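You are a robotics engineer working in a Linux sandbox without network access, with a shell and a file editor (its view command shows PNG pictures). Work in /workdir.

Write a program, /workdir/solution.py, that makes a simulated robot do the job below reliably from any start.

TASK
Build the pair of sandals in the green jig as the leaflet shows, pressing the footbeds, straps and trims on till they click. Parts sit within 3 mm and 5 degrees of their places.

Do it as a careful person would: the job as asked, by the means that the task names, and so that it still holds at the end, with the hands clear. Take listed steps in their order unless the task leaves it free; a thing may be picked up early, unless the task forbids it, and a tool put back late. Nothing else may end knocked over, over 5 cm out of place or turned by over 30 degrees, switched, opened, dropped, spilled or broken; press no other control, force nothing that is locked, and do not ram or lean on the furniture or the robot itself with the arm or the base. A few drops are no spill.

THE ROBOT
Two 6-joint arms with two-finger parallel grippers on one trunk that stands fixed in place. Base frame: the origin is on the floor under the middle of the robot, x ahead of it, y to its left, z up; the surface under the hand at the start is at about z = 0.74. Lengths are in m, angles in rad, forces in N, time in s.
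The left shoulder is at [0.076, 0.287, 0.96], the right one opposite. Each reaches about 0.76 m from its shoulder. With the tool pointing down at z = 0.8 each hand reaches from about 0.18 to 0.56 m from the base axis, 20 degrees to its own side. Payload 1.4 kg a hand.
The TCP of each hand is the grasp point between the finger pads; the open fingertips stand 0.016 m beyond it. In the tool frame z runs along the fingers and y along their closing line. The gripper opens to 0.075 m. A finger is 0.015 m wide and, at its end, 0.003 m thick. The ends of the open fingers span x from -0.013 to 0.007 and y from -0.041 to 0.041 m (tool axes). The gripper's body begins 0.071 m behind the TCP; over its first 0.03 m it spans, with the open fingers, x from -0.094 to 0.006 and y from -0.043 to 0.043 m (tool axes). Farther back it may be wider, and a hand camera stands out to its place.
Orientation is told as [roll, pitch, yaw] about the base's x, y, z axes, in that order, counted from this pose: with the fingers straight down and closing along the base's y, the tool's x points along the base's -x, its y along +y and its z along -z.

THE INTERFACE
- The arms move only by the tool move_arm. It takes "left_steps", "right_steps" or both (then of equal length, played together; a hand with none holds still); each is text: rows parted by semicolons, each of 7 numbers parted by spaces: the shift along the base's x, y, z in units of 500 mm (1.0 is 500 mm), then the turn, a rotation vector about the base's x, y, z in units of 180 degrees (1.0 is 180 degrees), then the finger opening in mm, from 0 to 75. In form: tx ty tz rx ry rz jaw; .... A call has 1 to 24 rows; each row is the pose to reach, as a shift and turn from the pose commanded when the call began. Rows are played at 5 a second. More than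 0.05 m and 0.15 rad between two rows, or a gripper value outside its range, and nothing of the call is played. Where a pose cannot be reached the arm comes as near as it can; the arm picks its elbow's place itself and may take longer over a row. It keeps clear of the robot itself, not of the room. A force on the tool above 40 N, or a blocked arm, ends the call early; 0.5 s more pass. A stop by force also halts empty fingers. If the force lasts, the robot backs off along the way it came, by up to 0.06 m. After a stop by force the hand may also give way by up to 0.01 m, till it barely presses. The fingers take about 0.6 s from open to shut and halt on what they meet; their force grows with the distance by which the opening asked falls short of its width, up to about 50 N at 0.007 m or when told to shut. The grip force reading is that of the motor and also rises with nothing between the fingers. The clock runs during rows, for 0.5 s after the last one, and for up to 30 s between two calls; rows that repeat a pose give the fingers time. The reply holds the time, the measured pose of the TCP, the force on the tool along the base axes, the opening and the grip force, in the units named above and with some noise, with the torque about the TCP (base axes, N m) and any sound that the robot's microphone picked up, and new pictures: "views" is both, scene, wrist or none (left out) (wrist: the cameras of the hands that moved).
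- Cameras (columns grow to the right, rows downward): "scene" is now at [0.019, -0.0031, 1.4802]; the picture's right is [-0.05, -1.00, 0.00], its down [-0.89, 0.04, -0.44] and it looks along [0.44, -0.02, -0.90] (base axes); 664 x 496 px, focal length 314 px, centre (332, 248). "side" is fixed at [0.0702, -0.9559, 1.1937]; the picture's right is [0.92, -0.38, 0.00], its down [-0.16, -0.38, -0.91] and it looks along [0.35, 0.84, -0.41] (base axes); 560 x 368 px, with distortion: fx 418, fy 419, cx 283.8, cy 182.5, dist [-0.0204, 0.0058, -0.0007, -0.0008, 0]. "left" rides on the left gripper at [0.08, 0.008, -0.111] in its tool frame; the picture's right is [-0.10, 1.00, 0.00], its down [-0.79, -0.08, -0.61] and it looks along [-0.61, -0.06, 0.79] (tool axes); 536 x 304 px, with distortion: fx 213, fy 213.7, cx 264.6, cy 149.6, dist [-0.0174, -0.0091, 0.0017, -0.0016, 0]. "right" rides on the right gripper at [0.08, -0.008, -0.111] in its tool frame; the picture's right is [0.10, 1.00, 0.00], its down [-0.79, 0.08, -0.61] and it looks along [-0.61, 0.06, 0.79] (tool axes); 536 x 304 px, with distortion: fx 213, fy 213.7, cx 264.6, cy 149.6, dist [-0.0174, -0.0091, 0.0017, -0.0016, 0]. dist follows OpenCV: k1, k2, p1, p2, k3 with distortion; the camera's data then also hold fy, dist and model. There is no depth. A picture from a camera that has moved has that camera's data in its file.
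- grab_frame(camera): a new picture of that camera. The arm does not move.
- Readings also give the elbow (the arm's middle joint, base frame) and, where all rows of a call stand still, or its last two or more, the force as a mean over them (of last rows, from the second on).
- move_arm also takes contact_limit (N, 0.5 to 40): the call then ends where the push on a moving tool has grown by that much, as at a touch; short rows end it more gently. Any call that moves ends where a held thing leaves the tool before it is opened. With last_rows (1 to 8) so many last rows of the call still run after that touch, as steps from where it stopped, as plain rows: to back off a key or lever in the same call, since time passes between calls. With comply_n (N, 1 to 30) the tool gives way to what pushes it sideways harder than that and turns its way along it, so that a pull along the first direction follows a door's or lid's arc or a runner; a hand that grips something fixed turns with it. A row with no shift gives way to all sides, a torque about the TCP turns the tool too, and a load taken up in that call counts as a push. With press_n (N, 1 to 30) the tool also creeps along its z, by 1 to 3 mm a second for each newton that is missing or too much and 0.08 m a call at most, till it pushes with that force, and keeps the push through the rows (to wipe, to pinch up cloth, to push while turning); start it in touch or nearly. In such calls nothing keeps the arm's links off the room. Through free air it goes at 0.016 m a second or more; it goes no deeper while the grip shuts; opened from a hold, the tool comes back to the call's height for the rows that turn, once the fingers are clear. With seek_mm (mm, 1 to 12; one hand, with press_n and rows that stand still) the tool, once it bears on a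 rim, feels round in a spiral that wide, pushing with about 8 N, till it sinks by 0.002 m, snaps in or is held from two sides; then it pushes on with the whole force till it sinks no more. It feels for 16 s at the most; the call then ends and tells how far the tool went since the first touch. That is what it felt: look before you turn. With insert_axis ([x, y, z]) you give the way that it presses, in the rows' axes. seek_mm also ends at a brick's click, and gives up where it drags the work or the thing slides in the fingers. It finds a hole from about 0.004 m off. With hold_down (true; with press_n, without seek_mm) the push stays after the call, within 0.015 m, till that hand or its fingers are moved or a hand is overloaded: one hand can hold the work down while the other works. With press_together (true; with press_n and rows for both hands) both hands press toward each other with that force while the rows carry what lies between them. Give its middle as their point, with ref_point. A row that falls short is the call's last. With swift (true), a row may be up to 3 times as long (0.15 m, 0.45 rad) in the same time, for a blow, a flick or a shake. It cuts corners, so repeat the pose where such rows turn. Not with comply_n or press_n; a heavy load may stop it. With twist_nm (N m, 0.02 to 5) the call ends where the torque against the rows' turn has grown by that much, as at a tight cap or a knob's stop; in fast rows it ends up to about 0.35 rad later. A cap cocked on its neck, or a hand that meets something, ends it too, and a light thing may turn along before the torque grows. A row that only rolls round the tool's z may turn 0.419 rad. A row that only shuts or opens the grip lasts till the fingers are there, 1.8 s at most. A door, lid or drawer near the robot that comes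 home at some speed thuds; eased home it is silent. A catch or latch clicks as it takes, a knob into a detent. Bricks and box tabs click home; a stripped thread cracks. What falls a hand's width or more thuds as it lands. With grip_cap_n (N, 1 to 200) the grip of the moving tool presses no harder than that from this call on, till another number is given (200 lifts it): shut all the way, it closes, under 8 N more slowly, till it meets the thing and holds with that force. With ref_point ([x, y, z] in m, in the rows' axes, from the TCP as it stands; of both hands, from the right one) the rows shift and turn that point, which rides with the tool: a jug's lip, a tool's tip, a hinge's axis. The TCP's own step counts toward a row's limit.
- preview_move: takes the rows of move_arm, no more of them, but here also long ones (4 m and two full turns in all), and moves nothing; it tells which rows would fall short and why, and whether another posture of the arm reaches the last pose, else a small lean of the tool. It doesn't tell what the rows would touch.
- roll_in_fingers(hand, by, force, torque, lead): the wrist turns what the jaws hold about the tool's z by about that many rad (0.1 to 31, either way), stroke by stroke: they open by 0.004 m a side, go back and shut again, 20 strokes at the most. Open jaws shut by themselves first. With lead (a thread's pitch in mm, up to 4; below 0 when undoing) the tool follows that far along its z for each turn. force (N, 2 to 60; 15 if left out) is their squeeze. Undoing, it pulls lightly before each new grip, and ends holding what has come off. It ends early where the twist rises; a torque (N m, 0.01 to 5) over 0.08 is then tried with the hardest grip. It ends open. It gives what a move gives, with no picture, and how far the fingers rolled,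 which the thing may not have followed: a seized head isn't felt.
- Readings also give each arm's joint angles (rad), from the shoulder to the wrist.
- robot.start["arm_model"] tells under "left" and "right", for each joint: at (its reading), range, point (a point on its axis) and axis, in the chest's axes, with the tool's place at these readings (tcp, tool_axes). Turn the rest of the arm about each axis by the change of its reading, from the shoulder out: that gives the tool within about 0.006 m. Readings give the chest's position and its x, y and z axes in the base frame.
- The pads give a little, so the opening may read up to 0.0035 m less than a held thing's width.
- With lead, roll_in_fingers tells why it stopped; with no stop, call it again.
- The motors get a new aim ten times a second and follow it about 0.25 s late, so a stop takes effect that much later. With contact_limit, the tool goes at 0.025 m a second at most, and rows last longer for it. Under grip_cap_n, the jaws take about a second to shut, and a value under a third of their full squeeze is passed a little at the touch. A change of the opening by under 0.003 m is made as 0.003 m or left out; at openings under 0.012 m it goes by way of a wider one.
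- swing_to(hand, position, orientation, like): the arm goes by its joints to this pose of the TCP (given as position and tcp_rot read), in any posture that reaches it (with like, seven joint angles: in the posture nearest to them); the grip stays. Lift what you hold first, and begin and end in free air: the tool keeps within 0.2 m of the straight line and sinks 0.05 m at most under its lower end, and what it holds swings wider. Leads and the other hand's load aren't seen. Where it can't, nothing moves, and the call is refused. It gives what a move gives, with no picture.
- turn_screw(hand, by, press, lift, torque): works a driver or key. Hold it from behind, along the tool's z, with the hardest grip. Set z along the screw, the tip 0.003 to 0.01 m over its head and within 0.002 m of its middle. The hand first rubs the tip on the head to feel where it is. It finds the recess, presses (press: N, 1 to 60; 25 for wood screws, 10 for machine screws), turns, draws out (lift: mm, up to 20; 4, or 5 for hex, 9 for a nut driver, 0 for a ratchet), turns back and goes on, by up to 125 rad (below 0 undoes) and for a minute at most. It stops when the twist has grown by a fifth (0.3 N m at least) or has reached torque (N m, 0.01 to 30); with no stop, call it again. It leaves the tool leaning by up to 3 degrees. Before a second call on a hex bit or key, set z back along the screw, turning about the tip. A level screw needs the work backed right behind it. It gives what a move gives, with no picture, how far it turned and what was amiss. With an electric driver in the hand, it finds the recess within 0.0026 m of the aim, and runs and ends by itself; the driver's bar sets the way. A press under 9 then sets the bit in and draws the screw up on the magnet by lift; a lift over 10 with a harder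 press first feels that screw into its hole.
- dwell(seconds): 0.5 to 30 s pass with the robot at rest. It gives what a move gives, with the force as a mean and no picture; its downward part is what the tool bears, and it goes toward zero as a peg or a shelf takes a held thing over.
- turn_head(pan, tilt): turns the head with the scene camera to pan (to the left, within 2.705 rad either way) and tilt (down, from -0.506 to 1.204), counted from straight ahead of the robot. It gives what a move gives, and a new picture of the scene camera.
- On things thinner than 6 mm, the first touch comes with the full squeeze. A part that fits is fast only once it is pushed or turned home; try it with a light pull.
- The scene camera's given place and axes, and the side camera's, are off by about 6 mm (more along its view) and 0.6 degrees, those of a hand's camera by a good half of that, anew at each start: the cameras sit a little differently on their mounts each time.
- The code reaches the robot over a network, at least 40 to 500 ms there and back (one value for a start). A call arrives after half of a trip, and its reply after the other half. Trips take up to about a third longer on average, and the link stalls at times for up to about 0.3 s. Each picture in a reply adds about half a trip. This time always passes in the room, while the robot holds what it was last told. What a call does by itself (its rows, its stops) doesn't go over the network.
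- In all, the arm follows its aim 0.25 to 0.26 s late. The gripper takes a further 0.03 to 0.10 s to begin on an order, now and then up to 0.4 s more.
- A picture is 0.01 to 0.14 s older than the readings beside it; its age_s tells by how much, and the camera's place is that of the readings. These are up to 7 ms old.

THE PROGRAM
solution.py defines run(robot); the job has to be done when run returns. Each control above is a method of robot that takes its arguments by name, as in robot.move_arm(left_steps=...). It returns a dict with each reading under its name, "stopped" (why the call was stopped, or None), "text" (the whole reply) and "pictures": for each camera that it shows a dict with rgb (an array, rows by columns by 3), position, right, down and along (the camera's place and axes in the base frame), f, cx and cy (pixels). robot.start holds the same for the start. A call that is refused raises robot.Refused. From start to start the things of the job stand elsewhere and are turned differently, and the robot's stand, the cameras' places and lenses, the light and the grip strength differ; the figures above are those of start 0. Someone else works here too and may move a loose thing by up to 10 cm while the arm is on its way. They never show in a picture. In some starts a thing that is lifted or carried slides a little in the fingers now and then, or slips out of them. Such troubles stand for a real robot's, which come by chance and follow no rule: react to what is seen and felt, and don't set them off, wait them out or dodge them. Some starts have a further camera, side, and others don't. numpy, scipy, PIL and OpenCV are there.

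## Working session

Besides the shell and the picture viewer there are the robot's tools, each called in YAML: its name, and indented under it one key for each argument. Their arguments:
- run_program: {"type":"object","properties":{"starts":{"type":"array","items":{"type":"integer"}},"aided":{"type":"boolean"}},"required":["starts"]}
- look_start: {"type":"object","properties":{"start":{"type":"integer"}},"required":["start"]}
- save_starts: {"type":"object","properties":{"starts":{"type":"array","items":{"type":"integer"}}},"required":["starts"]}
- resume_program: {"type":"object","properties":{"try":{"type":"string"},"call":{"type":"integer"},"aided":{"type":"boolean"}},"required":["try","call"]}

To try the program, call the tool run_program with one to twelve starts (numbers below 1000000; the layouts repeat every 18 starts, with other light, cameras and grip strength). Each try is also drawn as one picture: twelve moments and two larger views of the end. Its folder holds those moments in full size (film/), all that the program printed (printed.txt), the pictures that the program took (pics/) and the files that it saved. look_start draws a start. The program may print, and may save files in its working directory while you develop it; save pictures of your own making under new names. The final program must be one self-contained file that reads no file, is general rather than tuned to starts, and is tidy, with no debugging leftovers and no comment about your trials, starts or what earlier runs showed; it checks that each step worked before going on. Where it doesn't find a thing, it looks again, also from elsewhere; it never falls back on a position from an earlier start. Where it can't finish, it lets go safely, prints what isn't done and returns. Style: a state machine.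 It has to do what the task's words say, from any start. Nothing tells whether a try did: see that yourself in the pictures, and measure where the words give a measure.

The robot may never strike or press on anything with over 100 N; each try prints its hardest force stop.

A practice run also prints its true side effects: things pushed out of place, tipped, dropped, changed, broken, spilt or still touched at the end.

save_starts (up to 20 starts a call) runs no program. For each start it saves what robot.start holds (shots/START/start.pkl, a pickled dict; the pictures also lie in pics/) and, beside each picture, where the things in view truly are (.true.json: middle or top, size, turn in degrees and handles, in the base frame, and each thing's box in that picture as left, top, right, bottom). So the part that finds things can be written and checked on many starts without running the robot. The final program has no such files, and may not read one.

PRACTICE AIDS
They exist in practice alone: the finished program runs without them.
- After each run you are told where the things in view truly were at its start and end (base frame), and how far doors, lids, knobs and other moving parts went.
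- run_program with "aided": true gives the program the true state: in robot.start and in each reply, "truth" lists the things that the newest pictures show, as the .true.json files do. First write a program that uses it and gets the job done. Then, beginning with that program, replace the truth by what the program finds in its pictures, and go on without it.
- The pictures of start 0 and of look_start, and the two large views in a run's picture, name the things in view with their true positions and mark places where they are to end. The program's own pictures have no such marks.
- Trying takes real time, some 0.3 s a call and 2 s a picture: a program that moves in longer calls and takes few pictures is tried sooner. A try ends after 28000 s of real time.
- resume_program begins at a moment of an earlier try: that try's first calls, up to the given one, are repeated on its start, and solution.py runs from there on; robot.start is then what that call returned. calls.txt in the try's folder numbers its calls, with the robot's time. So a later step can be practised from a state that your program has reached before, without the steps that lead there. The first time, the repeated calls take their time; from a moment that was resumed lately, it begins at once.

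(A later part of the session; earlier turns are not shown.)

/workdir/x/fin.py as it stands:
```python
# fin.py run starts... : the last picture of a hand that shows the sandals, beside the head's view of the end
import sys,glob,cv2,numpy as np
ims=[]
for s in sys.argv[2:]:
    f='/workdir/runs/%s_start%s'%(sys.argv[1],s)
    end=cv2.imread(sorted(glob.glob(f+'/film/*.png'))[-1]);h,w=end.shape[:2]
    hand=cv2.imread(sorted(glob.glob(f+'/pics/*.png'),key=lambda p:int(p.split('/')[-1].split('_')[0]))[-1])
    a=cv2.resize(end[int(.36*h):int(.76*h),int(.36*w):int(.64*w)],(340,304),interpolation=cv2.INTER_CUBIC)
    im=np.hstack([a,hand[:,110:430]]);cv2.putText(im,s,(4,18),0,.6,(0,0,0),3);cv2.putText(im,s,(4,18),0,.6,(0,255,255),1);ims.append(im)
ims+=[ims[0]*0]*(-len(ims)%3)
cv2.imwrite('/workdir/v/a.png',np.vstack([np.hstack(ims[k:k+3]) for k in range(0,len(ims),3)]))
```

run_program:
  starts: [214,215,216,217,218,219]

```text
start 214: the program ran to its end; ended at 1184 s after 754 calls; force stops 0; side effects: none; picture: runs/043_start214/film.png
truly, at the start (base frame, m): left outsole middle [0.418, 0.175, 0.757], turned -90.0 degrees; left cork platform middle [0.418, -0.35, 0.75], turned -90.0 degrees; right outsole middle [0.442, -0.238, 0.757], turned -94.0 degrees; right cork platform middle [0.432, 0.286, 0.75], turned -92.0 degrees; left footbed middle [0.466, 0.481, 0.745], turned 154.0 degrees; toe strap middle [0.226, 0.262, 0.752], turned -62.0 degrees; leather flower middle [0.249, 0.149, 0.745], turned 157.0 degrees; instep strap middle [0.333, 0.488, 0.753], turned -86.0 degrees; dress buckle middle [0.203, -0.129, 0.744], turned 11.0 degrees; ankle strap middle [0.247, 0.367, 0.751], turned 73.0 degrees; dome stud middle [0.236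, 0.09, 0.746], turned 109.0 degrees; right footbed middle [0.444, -0.455, 0.745], turned -91.0 degrees; toe strap middle [0.246, -0.214, 0.752], turned 18.0 degrees; leather flower middle [0.289, -0.465, 0.745], turned 176.0 degrees; instep strap middle [0.292, -0.569, 0.753], turned 89.0 degrees; dress buckle middle [0.199, -0.017, 0.744], turned 80.0 degrees
truly, at the end (base frame, m): left outsole middle [0.4, 0.027, 0.765], turned -90.0 degrees; left cork platform middle [0.401, 0.028, 0.767], turned -90.0 degrees; right outsole middle [0.399, -0.088, 0.765], turned -90.0 degrees; right cork platform middle [0.399, -0.088, 0.767], turned -90.0 degrees; left footbed middle [0.4, 0.027, 0.783], turned -90.0 degrees; toe strap middle [0.472, 0.027, 0.801], turned 91.0 degrees; leather flower middle [0.472, 0.027, 0.823], turned -149.0 degrees; instep strap middle [0.426, 0.028, 0.809], turned 90.0 degrees; dress buckle middle [0.425, -0.088, 0.838], turned -90.0 degrees; ankle strap middle [0.348, 0.027, 0.818], turned 90.0 degrees; dome stud middle [0.348, -0.088, 0.858], turned -14.0 degrees; right footbed middle [0.399, -0.088, 0.783], turned -90.0 degrees; toe strap middle [0.471, -0.088, 0.801], turned -90.0 degrees; leather flower middle [0.471, -0.088, 0.823], turned -89.0 degrees; instep strap middle [0.425, -0.088, 0.809], turned -90.0 degrees; dress buckle middle [0.426, 0.027, 0.838], turned 90.0 degrees
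Both sandals are built.

start 215: the program ran to its end; ended at 1357 s after 838 calls; force stops 0; side effects: none; picture: runs/043_start215/film.png
truly, at the start (base frame, m): left outsole middle [0.446, 0.232, 0.757], turned -84.0 degrees; left cork platform middle [0.451, -0.244, 0.75], turned -90.0 degrees; right outsole middle [0.416, -0.12, 0.757], turned -98.0 degrees; right cork platform middle [0.473, 0.373, 0.75], turned -90.0 degrees; left footbed middle [0.401, 0.56, 0.745], turned -89.0 degrees; toe strap middle [0.231, 0.567, 0.752], turned 172.0 degrees; leather flower middle [0.221, 0.477, 0.745], turned -131.0 degrees; instep strap middle [0.301, 0.376, 0.753], turned -76.0 degrees; dress buckle middle [0.209, 0.142, 0.744], turned 171.0 degrees; ankle strap middle [0.215, 0.217, 0.751], turned 110.0 degrees; dome stud middle [0.23, -0.036, 0.746], turned 0.0 degrees; right footbed middle [0.449, -0.397, 0.745], turned -97.0 degrees; toe strap middle [0.214, -0.363, 0.752], turned 76.0 degrees; leather flower middle [0.199, -0.255, 0.745], turned -15.0 degrees; instep strap middle [0.245, -0.482, 0.753], turned -2.0 degrees; dress buckle middle [0.214, -0.161, 0.744], turned -152.0 degrees
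truly, at the end (base frame, m): left outsole middle [0.399, 0.128, 0.765], turned -90.0 degrees; left cork platform middle [0.4, 0.129, 0.767], turned -90.0 degrees; right outsole middle [0.399, 0.011, 0.765], turned -90.0 degrees; right cork platform middle [0.4, 0.011, 0.767], turned -90.0 degrees; left footbed middle [0.399, 0.128, 0.783], turned -90.0 degrees; toe strap middle [0.471, 0.128, 0.801], turned 90.0 degrees; leather flower middle [0.471, 0.128, 0.823], turned -90.0 degrees; instep strap middle [0.425, 0.127, 0.809], turned -90.0 degrees; dress buckle middle [0.425, 0.012, 0.838], turned -90.0 degrees; ankle strap middle [0.347, 0.128, 0.818], turned 90.0 degrees; dome stud middle [0.348, 0.011, 0.858], turned -147.0 degrees; right footbed middle [0.399, 0.011, 0.783], turned -90.0 degrees; toe strap middle [0.471, 0.012, 0.801], turned 90.0 degrees; leather flower middle [0.471, 0.012, 0.823], turned -91.0 degrees; instep strap middle [0.425, 0.012, 0.809], turned 90.0 degrees; dress buckle middle [0.425, 0.128, 0.838], turned -90.0 degrees
Setback: the left arm was stopped: stopped in row 6 (left hand): the held thing left the tool; the commanded pose is now the measured one
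Setback: the outsole is not held as it should be
Setback: the left arm was stopped: it does not reach there
Setback: the left arm was stopped: it does not reach there
Setback: the left arm was stopped: it does not reach there
Setback: there is no way to go on with the buckle
Both sandals are built.

start 216: the program ran to its end; ended at 1352 s after 790 calls; force stops 0; side effects: none; picture: runs/043_start216/film.png
truly, at the start (base frame, m): left outsole middle [0.492, 0.138, 0.757], turned -82.0 degrees; left cork platform middle [0.464, -0.336, 0.75], turned -108.0 degrees; right outsole middle [0.415, -0.197, 0.757], turned -93.0 degrees; right cork platform middle [0.471, 0.29, 0.75], turned -82.0 degrees; left footbed middle [0.499, 0.523, 0.745], turned -177.0 degrees; toe strap middle [0.292, 0.423, 0.752], turned 61.0 degrees; leather flower middle [0.288, 0.079, 0.745], turned 137.0 degrees; instep strap middle [0.309, 0.164, 0.753], turned -52.0 degrees; dress buckle middle [0.236, -0.057, 0.744], turned -48.0 degrees; ankle strap middle [0.227, 0.324, 0.751], turned -97.0 degrees; dome stud middle [0.23, -0.117, 0.746], turned 153.0 degrees; right footbed middle [0.639, -0.48, 0.745], turned -88.0 degrees; toe strap middle [0.279, 0.019, 0.752], turned 174.0 degrees; leather flower middle [0.25, -0.193, 0.745], turned -96.0 degrees; instep strap middle [0.269, -0.342, 0.753], turned 71.0 degrees; dress buckle middle [0.293, -0.115, 0.744], turned 89.0 degrees
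truly, at the end (base frame, m): left outsole middle [0.449, 0.028, 0.765], turned -90.0 degrees; left cork platform middle [0.45, 0.029, 0.767], turned -90.0 degrees; right outsole middle [0.449, -0.088, 0.765], turned -90.0 degrees; right cork platform middle [0.45, -0.088, 0.767], turned -90.0 degrees; left footbed middle [0.449, 0.028, 0.783], turned -90.0 degrees; toe strap middle [0.521, 0.028, 0.801], turned -90.0 degrees; leather flower middle [0.521, 0.028, 0.823], turned -150.0 degrees; instep strap middle [0.475, 0.029, 0.809], turned 90.0 degrees; dress buckle middle [0.475, 0.028, 0.838], turned -90.0 degrees; ankle strap middle [0.398, 0.028, 0.818], turned 90.0 degrees; dome stud middle [0.398, -0.088, 0.858], turned -26.0 degrees; right footbed middle [0.449, -0.088, 0.783], turned -90.0 degrees; toe strap middle [0.521, -0.088, 0.801], turned 90.0 degrees; leather flower middle [0.521, -0.087, 0.823], turned -149.0 degrees; instep strap middle [0.475, -0.088, 0.809], turned -90.0 degrees; dress buckle middle [0.475, -0.088, 0.838], turned 90.0 degrees
Setback: something is in the way of the left hand
Setback: the footbed is not where it was seen
Setback: something is in the way of the left hand
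Setback: the left arm fell short of its aim
Setback: the footbed is not where it was seen
Both sandals are built.

start 217: the program ran to its end; ended at 1305 s after 725 calls; force stops 0; side effects: none; picture: runs/043_start217/film.png
truly, at the start (base frame, m): left outsole middle [0.497, 0.187, 0.757], turned -85.0 degrees; left cork platform middle [0.518, -0.3, 0.75], turned -90.0 degrees; right outsole middle [0.526, -0.197, 0.757], turned -89.0 degrees; right cork platform middle [0.523, 0.336, 0.75], turned -91.0 degrees; left footbed middle [0.698, 0.496, 0.745], turned -86.0 degrees; toe strap middle [0.341, 0.326, 0.752], turned 31.0 degrees; leather flower middle [0.299, 0.124, 0.745], turned -70.0 degrees; instep strap middle [0.345, 0.244, 0.769], turned -90.0 degrees; dress buckle middle [0.282, 0.189, 0.744], turned 52.0 degrees; ankle strap middle [0.341, 0.516, 0.751], turned -71.0 degrees; dome stud middle [0.392, -0.119, 0.746], turned 112.0 degrees; right footbed middle [0.518, -0.415, 0.745], turned -90.0 degrees; toe strap middle [0.353, -0.255, 0.752], turned -90.0 degrees; leather flower middle [0.325, -0.055, 0.745], turned -169.0 degrees; instep strap middle [0.388, -0.533, 0.753], turned 25.0 degrees; dress buckle middle [0.333, 0.013, 0.744], turned -118.0 degrees
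truly, at the end (base frame, m): left outsole middle [0.499, 0.078, 0.765], turned -90.0 degrees; left cork platform middle [0.499, 0.078, 0.767], turned -89.0 degrees; right outsole middle [0.499, -0.038, 0.765], turned -90.0 degrees; right cork platform middle [0.499, -0.037, 0.767], turned -90.0 degrees; left footbed middle [0.499, 0.078, 0.783], turned -89.0 degrees; toe strap middle [0.57, 0.078, 0.801], turned 90.0 degrees; leather flower middle [0.57, 0.078, 0.823], turned -149.0 degrees; instep strap middle [0.525, 0.077, 0.809], turned -89.0 degrees; dress buckle middle [0.525, 0.078, 0.838], turned 91.0 degrees; ankle strap middle [0.447, 0.076, 0.818], turned -90.0 degrees; dome stud middle [0.447, 0.077, 0.858], turned 128.0 degrees; right footbed middle [0.499, -0.038, 0.783], turned -90.0 degrees; toe strap middle [0.57, -0.037, 0.801], turned -90.0 degrees; leather flower middle [0.57, -0.037, 0.823], turned 150.0 degrees; instep strap middle [0.525, -0.038, 0.809], turned -90.0 degrees; dress buckle middle [0.525, -0.037, 0.838], turned -90.0 degrees
Both sandals are built.

start 218: the program ran to its end; ended at 1115 s after 729 calls; force stops 0; side effects: none; picture: runs/043_start218/film.png
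truly, at the start (base frame, m): left outsole middle [0.509, 0.184, 0.757], turned 85.0 degrees; left cork platform middle [0.467, -0.288, 0.75], turned -88.0 degrees; right outsole middle [0.449, -0.164, 0.757], turned -98.0 degrees; right cork platform middle [0.609, 0.328, 0.75], turned -86.0 degrees; left footbed middle [0.529, 0.529, 0.745], turned 25.0 degrees; toe strap middle [0.37, 0.467, 0.752], turned 107.0 degrees; leather flower middle [0.423, 0.293, 0.745], turned -33.0 degrees; instep strap middle [0.311, 0.307, 0.753], turned 160.0 degrees; dress buckle middle [0.301, 0.181, 0.744], turned -95.0 degrees; ankle strap middle [0.277, 0.525, 0.751], turned 107.0 degrees; dome stud middle [0.381, 0.384, 0.746], turned -15.0 degrees; right footbed middle [0.531, -0.45, 0.745], turned -88.0 degrees; toe strap middle [0.264, -0.24, 0.761], turned -63.0 degrees; leather flower middle [0.284, -0.124, 0.745], turned 108.0 degrees; instep strap middle [0.363, -0.488, 0.753], turned -177.0 degrees; dress buckle middle [0.266, -0.025, 0.744], turned 119.0 degrees
truly, at the end (base frame, m): left outsole middle [0.449, 0.078, 0.765], turned -90.0 degrees; left cork platform middle [0.45, 0.078, 0.767], turned -90.0 degrees; right outsole middle [0.449, -0.038, 0.765], turned -90.0 degrees; right cork platform middle [0.449, -0.039, 0.767], turned -90.0 degrees; left footbed middle [0.449, 0.078, 0.783], turned -90.0 degrees; toe strap middle [0.521, 0.077, 0.801], turned -90.0 degrees; leather flower middle [0.521, 0.077, 0.823], turned 31.0 degrees; instep strap middle [0.475, 0.077, 0.809], turned -90.0 degrees; dress buckle middle [0.475, 0.077, 0.838], turned -90.0 degrees; ankle strap middle [0.397, 0.077, 0.818], turned -91.0 degrees; dome stud middle [0.397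, 0.078, 0.858], turned -120.0 degrees; right footbed middle [0.449, -0.038, 0.783], turned -90.0 degrees; toe strap middle [0.52, -0.038, 0.801], turned -90.0 degrees; leather flower middle [0.52, -0.038, 0.823], turned 89.0 degrees; instep strap middle [0.475, -0.037, 0.809], turned 90.0 degrees; dress buckle middle [0.475, -0.038, 0.838], turned 89.0 degrees
Setback: the right hand has missed the buckle
Both sandals are built.

start 219: the program ran to its end; ended at 1094 s after 720 calls; force stops 0; side effects: none; picture: runs/043_start219/film.png
truly, at the start (base frame, m): left outsole middle [0.447, 0.193, 0.757], turned -79.0 degrees; left cork platform middle [0.468, -0.3, 0.75], turned -90.0 degrees; right outsole middle [0.457, -0.181, 0.757], turned -88.0 degrees; right cork platform middle [0.52, 0.337, 0.75], turned -86.0 degrees; left footbed middle [0.567, 0.485, 0.745], turned -76.0 degrees; toe strap middle [0.269, 0.359, 0.752], turned -57.0 degrees; leather flower middle [0.353, 0.355, 0.745], turned 125.0 degrees; instep strap middle [0.295, 0.244, 0.769], turned -90.0 degrees; dress buckle middle [0.251, 0.257, 0.744], turned 88.0 degrees; ankle strap middle [0.262, 0.515, 0.751], turned -52.0 degrees; dome stud middle [0.278, 0.043, 0.746], turned -61.0 degrees; right footbed middle [0.567, -0.418, 0.745], turned -97.0 degrees; toe strap middle [0.269, -0.173, 0.752], turned -64.0 degrees; leather flower middle [0.313, -0.363, 0.745], turned 131.0 degrees; instep strap middle [0.375, -0.522, 0.753], turned 178.0 degrees; dress buckle middle [0.267, 0.148, 0.744], turned -23.0 degrees
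truly, at the end (base frame, m): left outsole middle [0.449, 0.077, 0.765], turned -90.0 degrees; left cork platform middle [0.45, 0.077, 0.767], turned -90.0 degrees; right outsole middle [0.45, -0.039, 0.765], turned -90.0 degrees; right cork platform middle [0.451, -0.039, 0.767], turned -90.0 degrees; left footbed middle [0.449, 0.077, 0.783], turned -90.0 degrees; toe strap middle [0.521, 0.077, 0.801], turned -90.0 degrees; leather flower middle [0.521, 0.077, 0.823], turned 150.0 degrees; instep strap middle [0.475, 0.076, 0.809], turned -90.0 degrees; dress buckle middle [0.475, 0.077, 0.838], turned -89.0 degrees; ankle strap middle [0.397, 0.076, 0.818], turned -91.0 degrees; dome stud middle [0.397, 0.077, 0.858], turned 0.0 degrees; right footbed middle [0.45, -0.039, 0.783], turned -90.0 degrees; toe strap middle [0.522, -0.038, 0.801], turned -90.0 degrees; leather flower middle [0.522, -0.039, 0.823], turned -90.0 degrees; instep strap middle [0.476, -0.038, 0.809], turned 90.0 degrees; dress buckle middle [0.476, -0.039, 0.838], turned -90.0 degrees
Setback: the footbed is not where it was seen
Both sandals are built.
```

```bash
cd /workdir && md5sum solution.py && python3 x/fin.py 043 214 215 216 217 218 219 && for s in 214 215 216 217 218 219; do echo "== $s"; cat runs/043_start$s/printed.txt; done
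```

```text
1048a87c17ec2b4fa4b15a3f3672bf31  solution.py
== 214
Both sandals are built.
== 215
Setback: the left arm was stopped: stopped in row 6 (left hand): the held thing left the tool; the commanded pose is now the measured one
Setback: the outsole is not held as it should be
Setback: the left arm was stopped: it does not reach there
Setback: the left arm was stopped: it does not reach there
Setback: the left arm was stopped: it does not reach there
Setback: there is no way to go on with the buckle
Both sandals are built.
== 216
Setback: something is in the way of the left hand
Setback: the footbed is not where it was seen
Setback: something is in the way of the left hand
Setback: the left arm fell short of its aim
Setback: the footbed is not where it was seen
Both sandals are built.
== 217
Both sandals are built.
== 218
Setback: the right hand has missed the buckle
Both sandals are built.
== 219
Setback: the footbed is not where it was seen
Both sandals are built.
```

View /workdir/v/a.png

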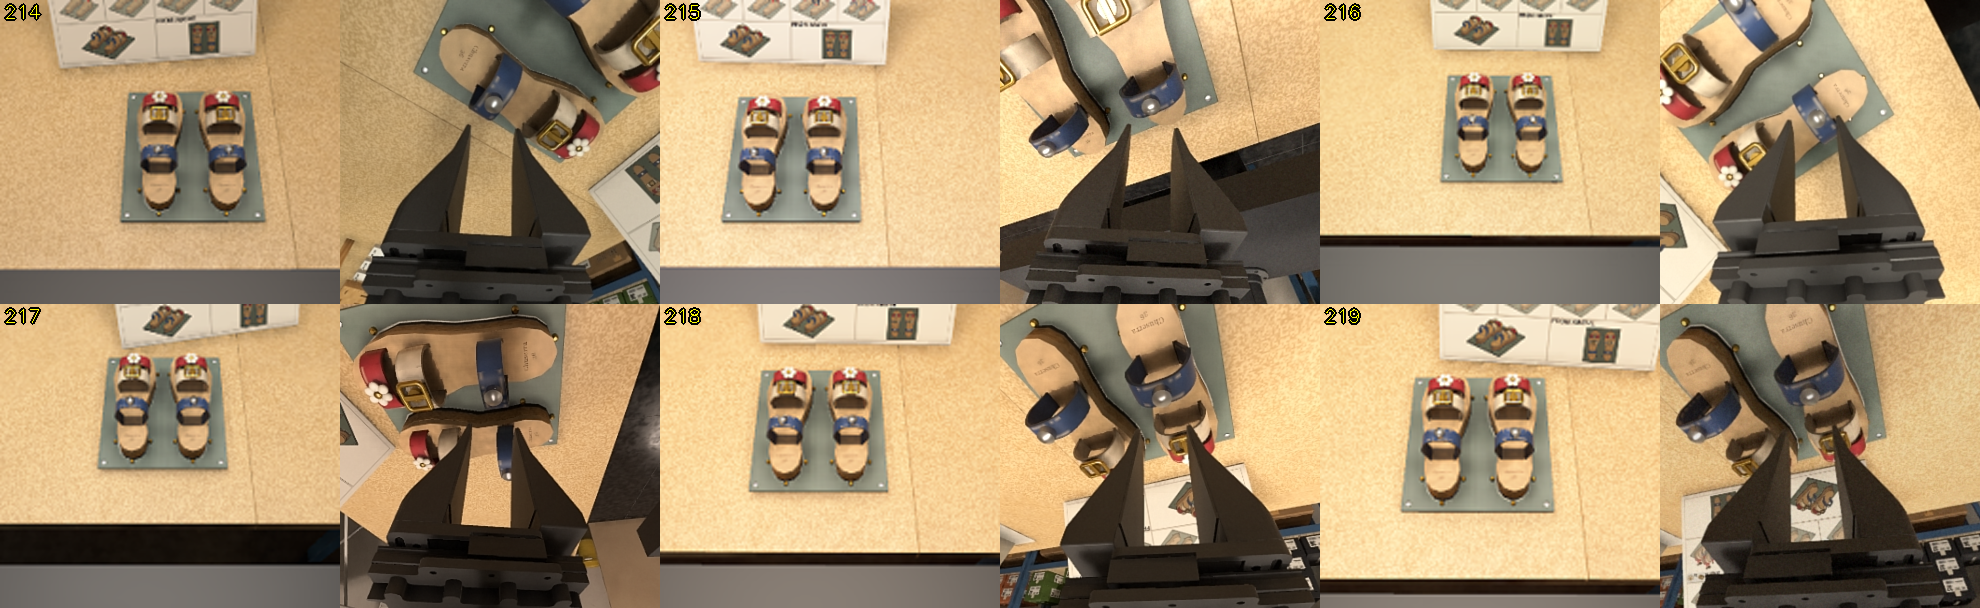

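```bash
cd /workdir && for d in runs/042_start* runs/043_start*; do echo "== $d"; cat $d/printed.txt; done; grep -n -B14 -A4 "is in the way of" solution.py
```

```text
== runs/042_start202
Setback: the left arm was stopped: stopped in row 6 (left hand): the held thing left the tool; the commanded pose is now the measured one
Setback: the outsole is not held as it should be
Setback: the outsole does not sit in its place
Setback: the right hand has missed the flower
Both sandals are built.
== runs/042_start203
Both sandals are built.
== runs/042_start204
Both sandals are built.
== runs/042_start205
Setback: the toe is no longer there
Both sandals are built.
== runs/042_start206
Setback: the dome is not where it was seen
Setback: the dome is not where it was seen
Both sandals are built.
== runs/042_start207
Setback: the cork is not where it was seen
Both sandals are built.
== runs/042_start208
Setback: the dome does not go into its place in this grasp
Setback: the dome does not go into its place in this grasp
Both sandals are built.
== runs/042_start209
Setback: the left arm was stopped: stopped in row 1 (left hand): the held thing left the tool; the commanded pose is now the measured one
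Setback: the ankle is not held as it should be
Both sandals are built.
== runs/042_start210
Both sandals are built.
== runs/042_start211
Both sandals are built.
== runs/042_start212
Setback: the flower is not held as it should be
Both sandals are built.
== runs/042_start213
Setback: the cork is not where it was seen
Setback: the footbed is not where it was seen
Both sandals are built.
== runs/043_start214
Both sandals are built.
== runs/043_start215
Setback: the left arm was stopped: stopped in row 6 (left hand): the held thing left the tool; the commanded pose is now the measured one
Setback: the outsole is not held as it should be
Setback: the left arm was stopped: it does not reach there
Setback: the left arm was stopped: it does not reach there
Setback: the left arm was stopped: it does not reach there
Setback: there is no way to go on with the buckle
Both sandals are built.
== runs/043_start216
Setback: something is in the way of the left hand
Setback: the footbed is not where it was seen
Setback: something is in the way of the left hand
Setback: the left arm fell short of its aim
Setback: the footbed is not where it was seen
Both sandals are built.
== runs/043_start217
Both sandals are built.
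== runs/043_start218
Setback: the right hand has missed the buckle
Both sandals are built.
== runs/043_start219
Setback: the footbed is not where it was seen
Both sandals are built.
2539-
2540-    def find_lying(self, placement, shifts, turns):
2541-        """The part's pose, as the hand sees it from close by; only a trim can hide behind the fingers."""
2542-        doubt = upright_spread(placement, shifts, turns)
2543-        found = fit(self.rig.look(self.arm), [(self.part.shape, SAME)], placement, doubt,
2544-                    self.arm.fingers + self.place.around(self.part), shaded=True)
2545-        if found.support < 0.4 and self.part.kind not in TRIMS:
2546-            raise self.retreat(f"the {self.part.kind} is no longer there")
2547-        return found.pose if found.support > CLEAR[self.part.kind] else placement
2548-
2549-    def seize(self, placement, pace):
2550-        """Grips the part where it lies; it is left there if the fingers do not come to stand as they should."""
2551-        arm, grasp = self.arm, self.pick.grasp
2552-        if not self.rig.lower(arm, placement @ grasp.tool, pace):
2553:            raise self.retreat(f"something is in the way of the {arm.name} hand")
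2554-        self.close(arm, grasp, placement)
2555-        if not self.hold.firm:
2556-            raise self.retreat(f"the {arm.name} hand has missed the {self.part.kind}")
2557-
```

```bash
cd /workdir && ls runs/043_start216 && head -c 900 runs/043_start216/calls.txt && echo && grep -n -i -E "stop|left the tool|thud" runs/043_start216/calls.txt | cut -c1-220 | head -20; echo; for d in runs/042_start* runs/043_start*; do echo "$d $(grep -c -i 'left the tool' $d/calls.txt) $(grep -c -i 'thud' $d/calls.txt)"; done
```

```text
calls.txt
film
film.png
pics
printed.txt
solution.py
1 0.1 s grab_frame
2 4.3 s move_arm
3 4.5 s grab_frame
4 8.8 s move_arm
5 10.1 s turn_head
6 43.9 s move_arm
7 47.8 s move_arm
8 47.9 s grab_frame
9 52.3 s move_arm
10 52.4 s grab_frame
11 58.2 s move_arm
12 58.3 s grab_frame
13 63.1 s move_arm
14 63.3 s grab_frame
15 67.9 s move_arm
16 68.0 s grab_frame
17 70.6 s move_arm
18 70.7 s grab_frame
19 75.5 s move_arm
20 79.8 s move_arm
21 85.0 s move_arm
22 85.2 s grab_frame
23 89.1 s move_arm
24 89.2 s grab_frame
25 93.1 s move_arm
26 96.5 s move_arm
27 96.8 s grab_frame
28 100.4 s move_arm
29 103.7 s move_arm
30 103.8 s grab_frame
31 109.4 s move_arm
32 109.5 s grab_frame
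33 112.8 s move_arm
34 112.9 s grab_frame
35 116.5 s move_arm
36 120.0 s move_arm
37 120.0 s grab_frame
38 152.0 s move_arm
39 155.2 s move_arm
40 155.3 s grab_frame
41 160.8 s move_arm
42 164.1 s move_arm
43 167.2 s move_arm
44 167.3 s grab_frame
45 171.7 s move_arm
46 17

runs/042_start202 0 0
runs/042_start203 0 0
runs/042_start204 0 0
runs/042_start205 0 0
runs/042_start206 0 0
runs/042_start207 0 0
runs/042_start208 0 0
runs/042_start209 0 0
runs/042_start210 0 0
runs/042_start211 0 0
runs/042_start212 0 0
runs/042_start213 0 0
runs/043_start214 0 0
runs/043_start215 0 0
runs/043_start216 0 0
runs/043_start217 0 0
runs/043_start218 0 0
runs/043_start219 0 0
```

```bash
cd /workdir && grep -n -A22 "def lower" solution.py; cmp solution.py runs/043_start216/solution.py && cmp solution.py runs/042_start202/solution.py && echo same
```

```text
1199:    def lower(self, arm, tool, pace):
1200-        """Goes down to a pose in which the hand may touch the bench; returns whether it got there."""
1201-        self.glide(arm, tool, pace, free=False)
1202-        for _ in range(2):
1203-            miss = offset(arm.tool, tool)
1204-            if miss[2] > -7 * MM and (norm(miss[:2]) > 1.8 * MM or miss[2] < -1 * MM):
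1205-                self.sweep(arm, [arm.aim + arm.joints_for(tool) - arm.joints])
1206-        return offset(arm.tool, tool)[2] > -4.5 * MM
1207-
1208-    def grip(self, arm, opening, force=200):
1209-        arm.jaw = min(opening, WIDEST)
1210-        self.play(arm, [arm.aim] * 3, grip_cap_n=force)
1211-
1212-    def bear_down(self, arm, tool, *forces):
1213-        """Pushes straight down with each force in turn on what the hand rests on, keeping the hand over this pose."""
1214-        tool, aims = shift(z=arm.tool[2, 3] - tool[2, 3]) @ tool, []
1215-        for force in forces:
1216-            arm.load = arm.torques(arm.joints, force)
1217-            aims.append(arm.pushing_aim(arm.joints_for(tool), np.zeros(6), force))
1218-        self.sweep(arm, aims, 0.016)
1219-
1220-    def stroke(self, arm, tool, points, force):
1221-        """Leans on the work at a pose, and goes through points around it."""
same
```

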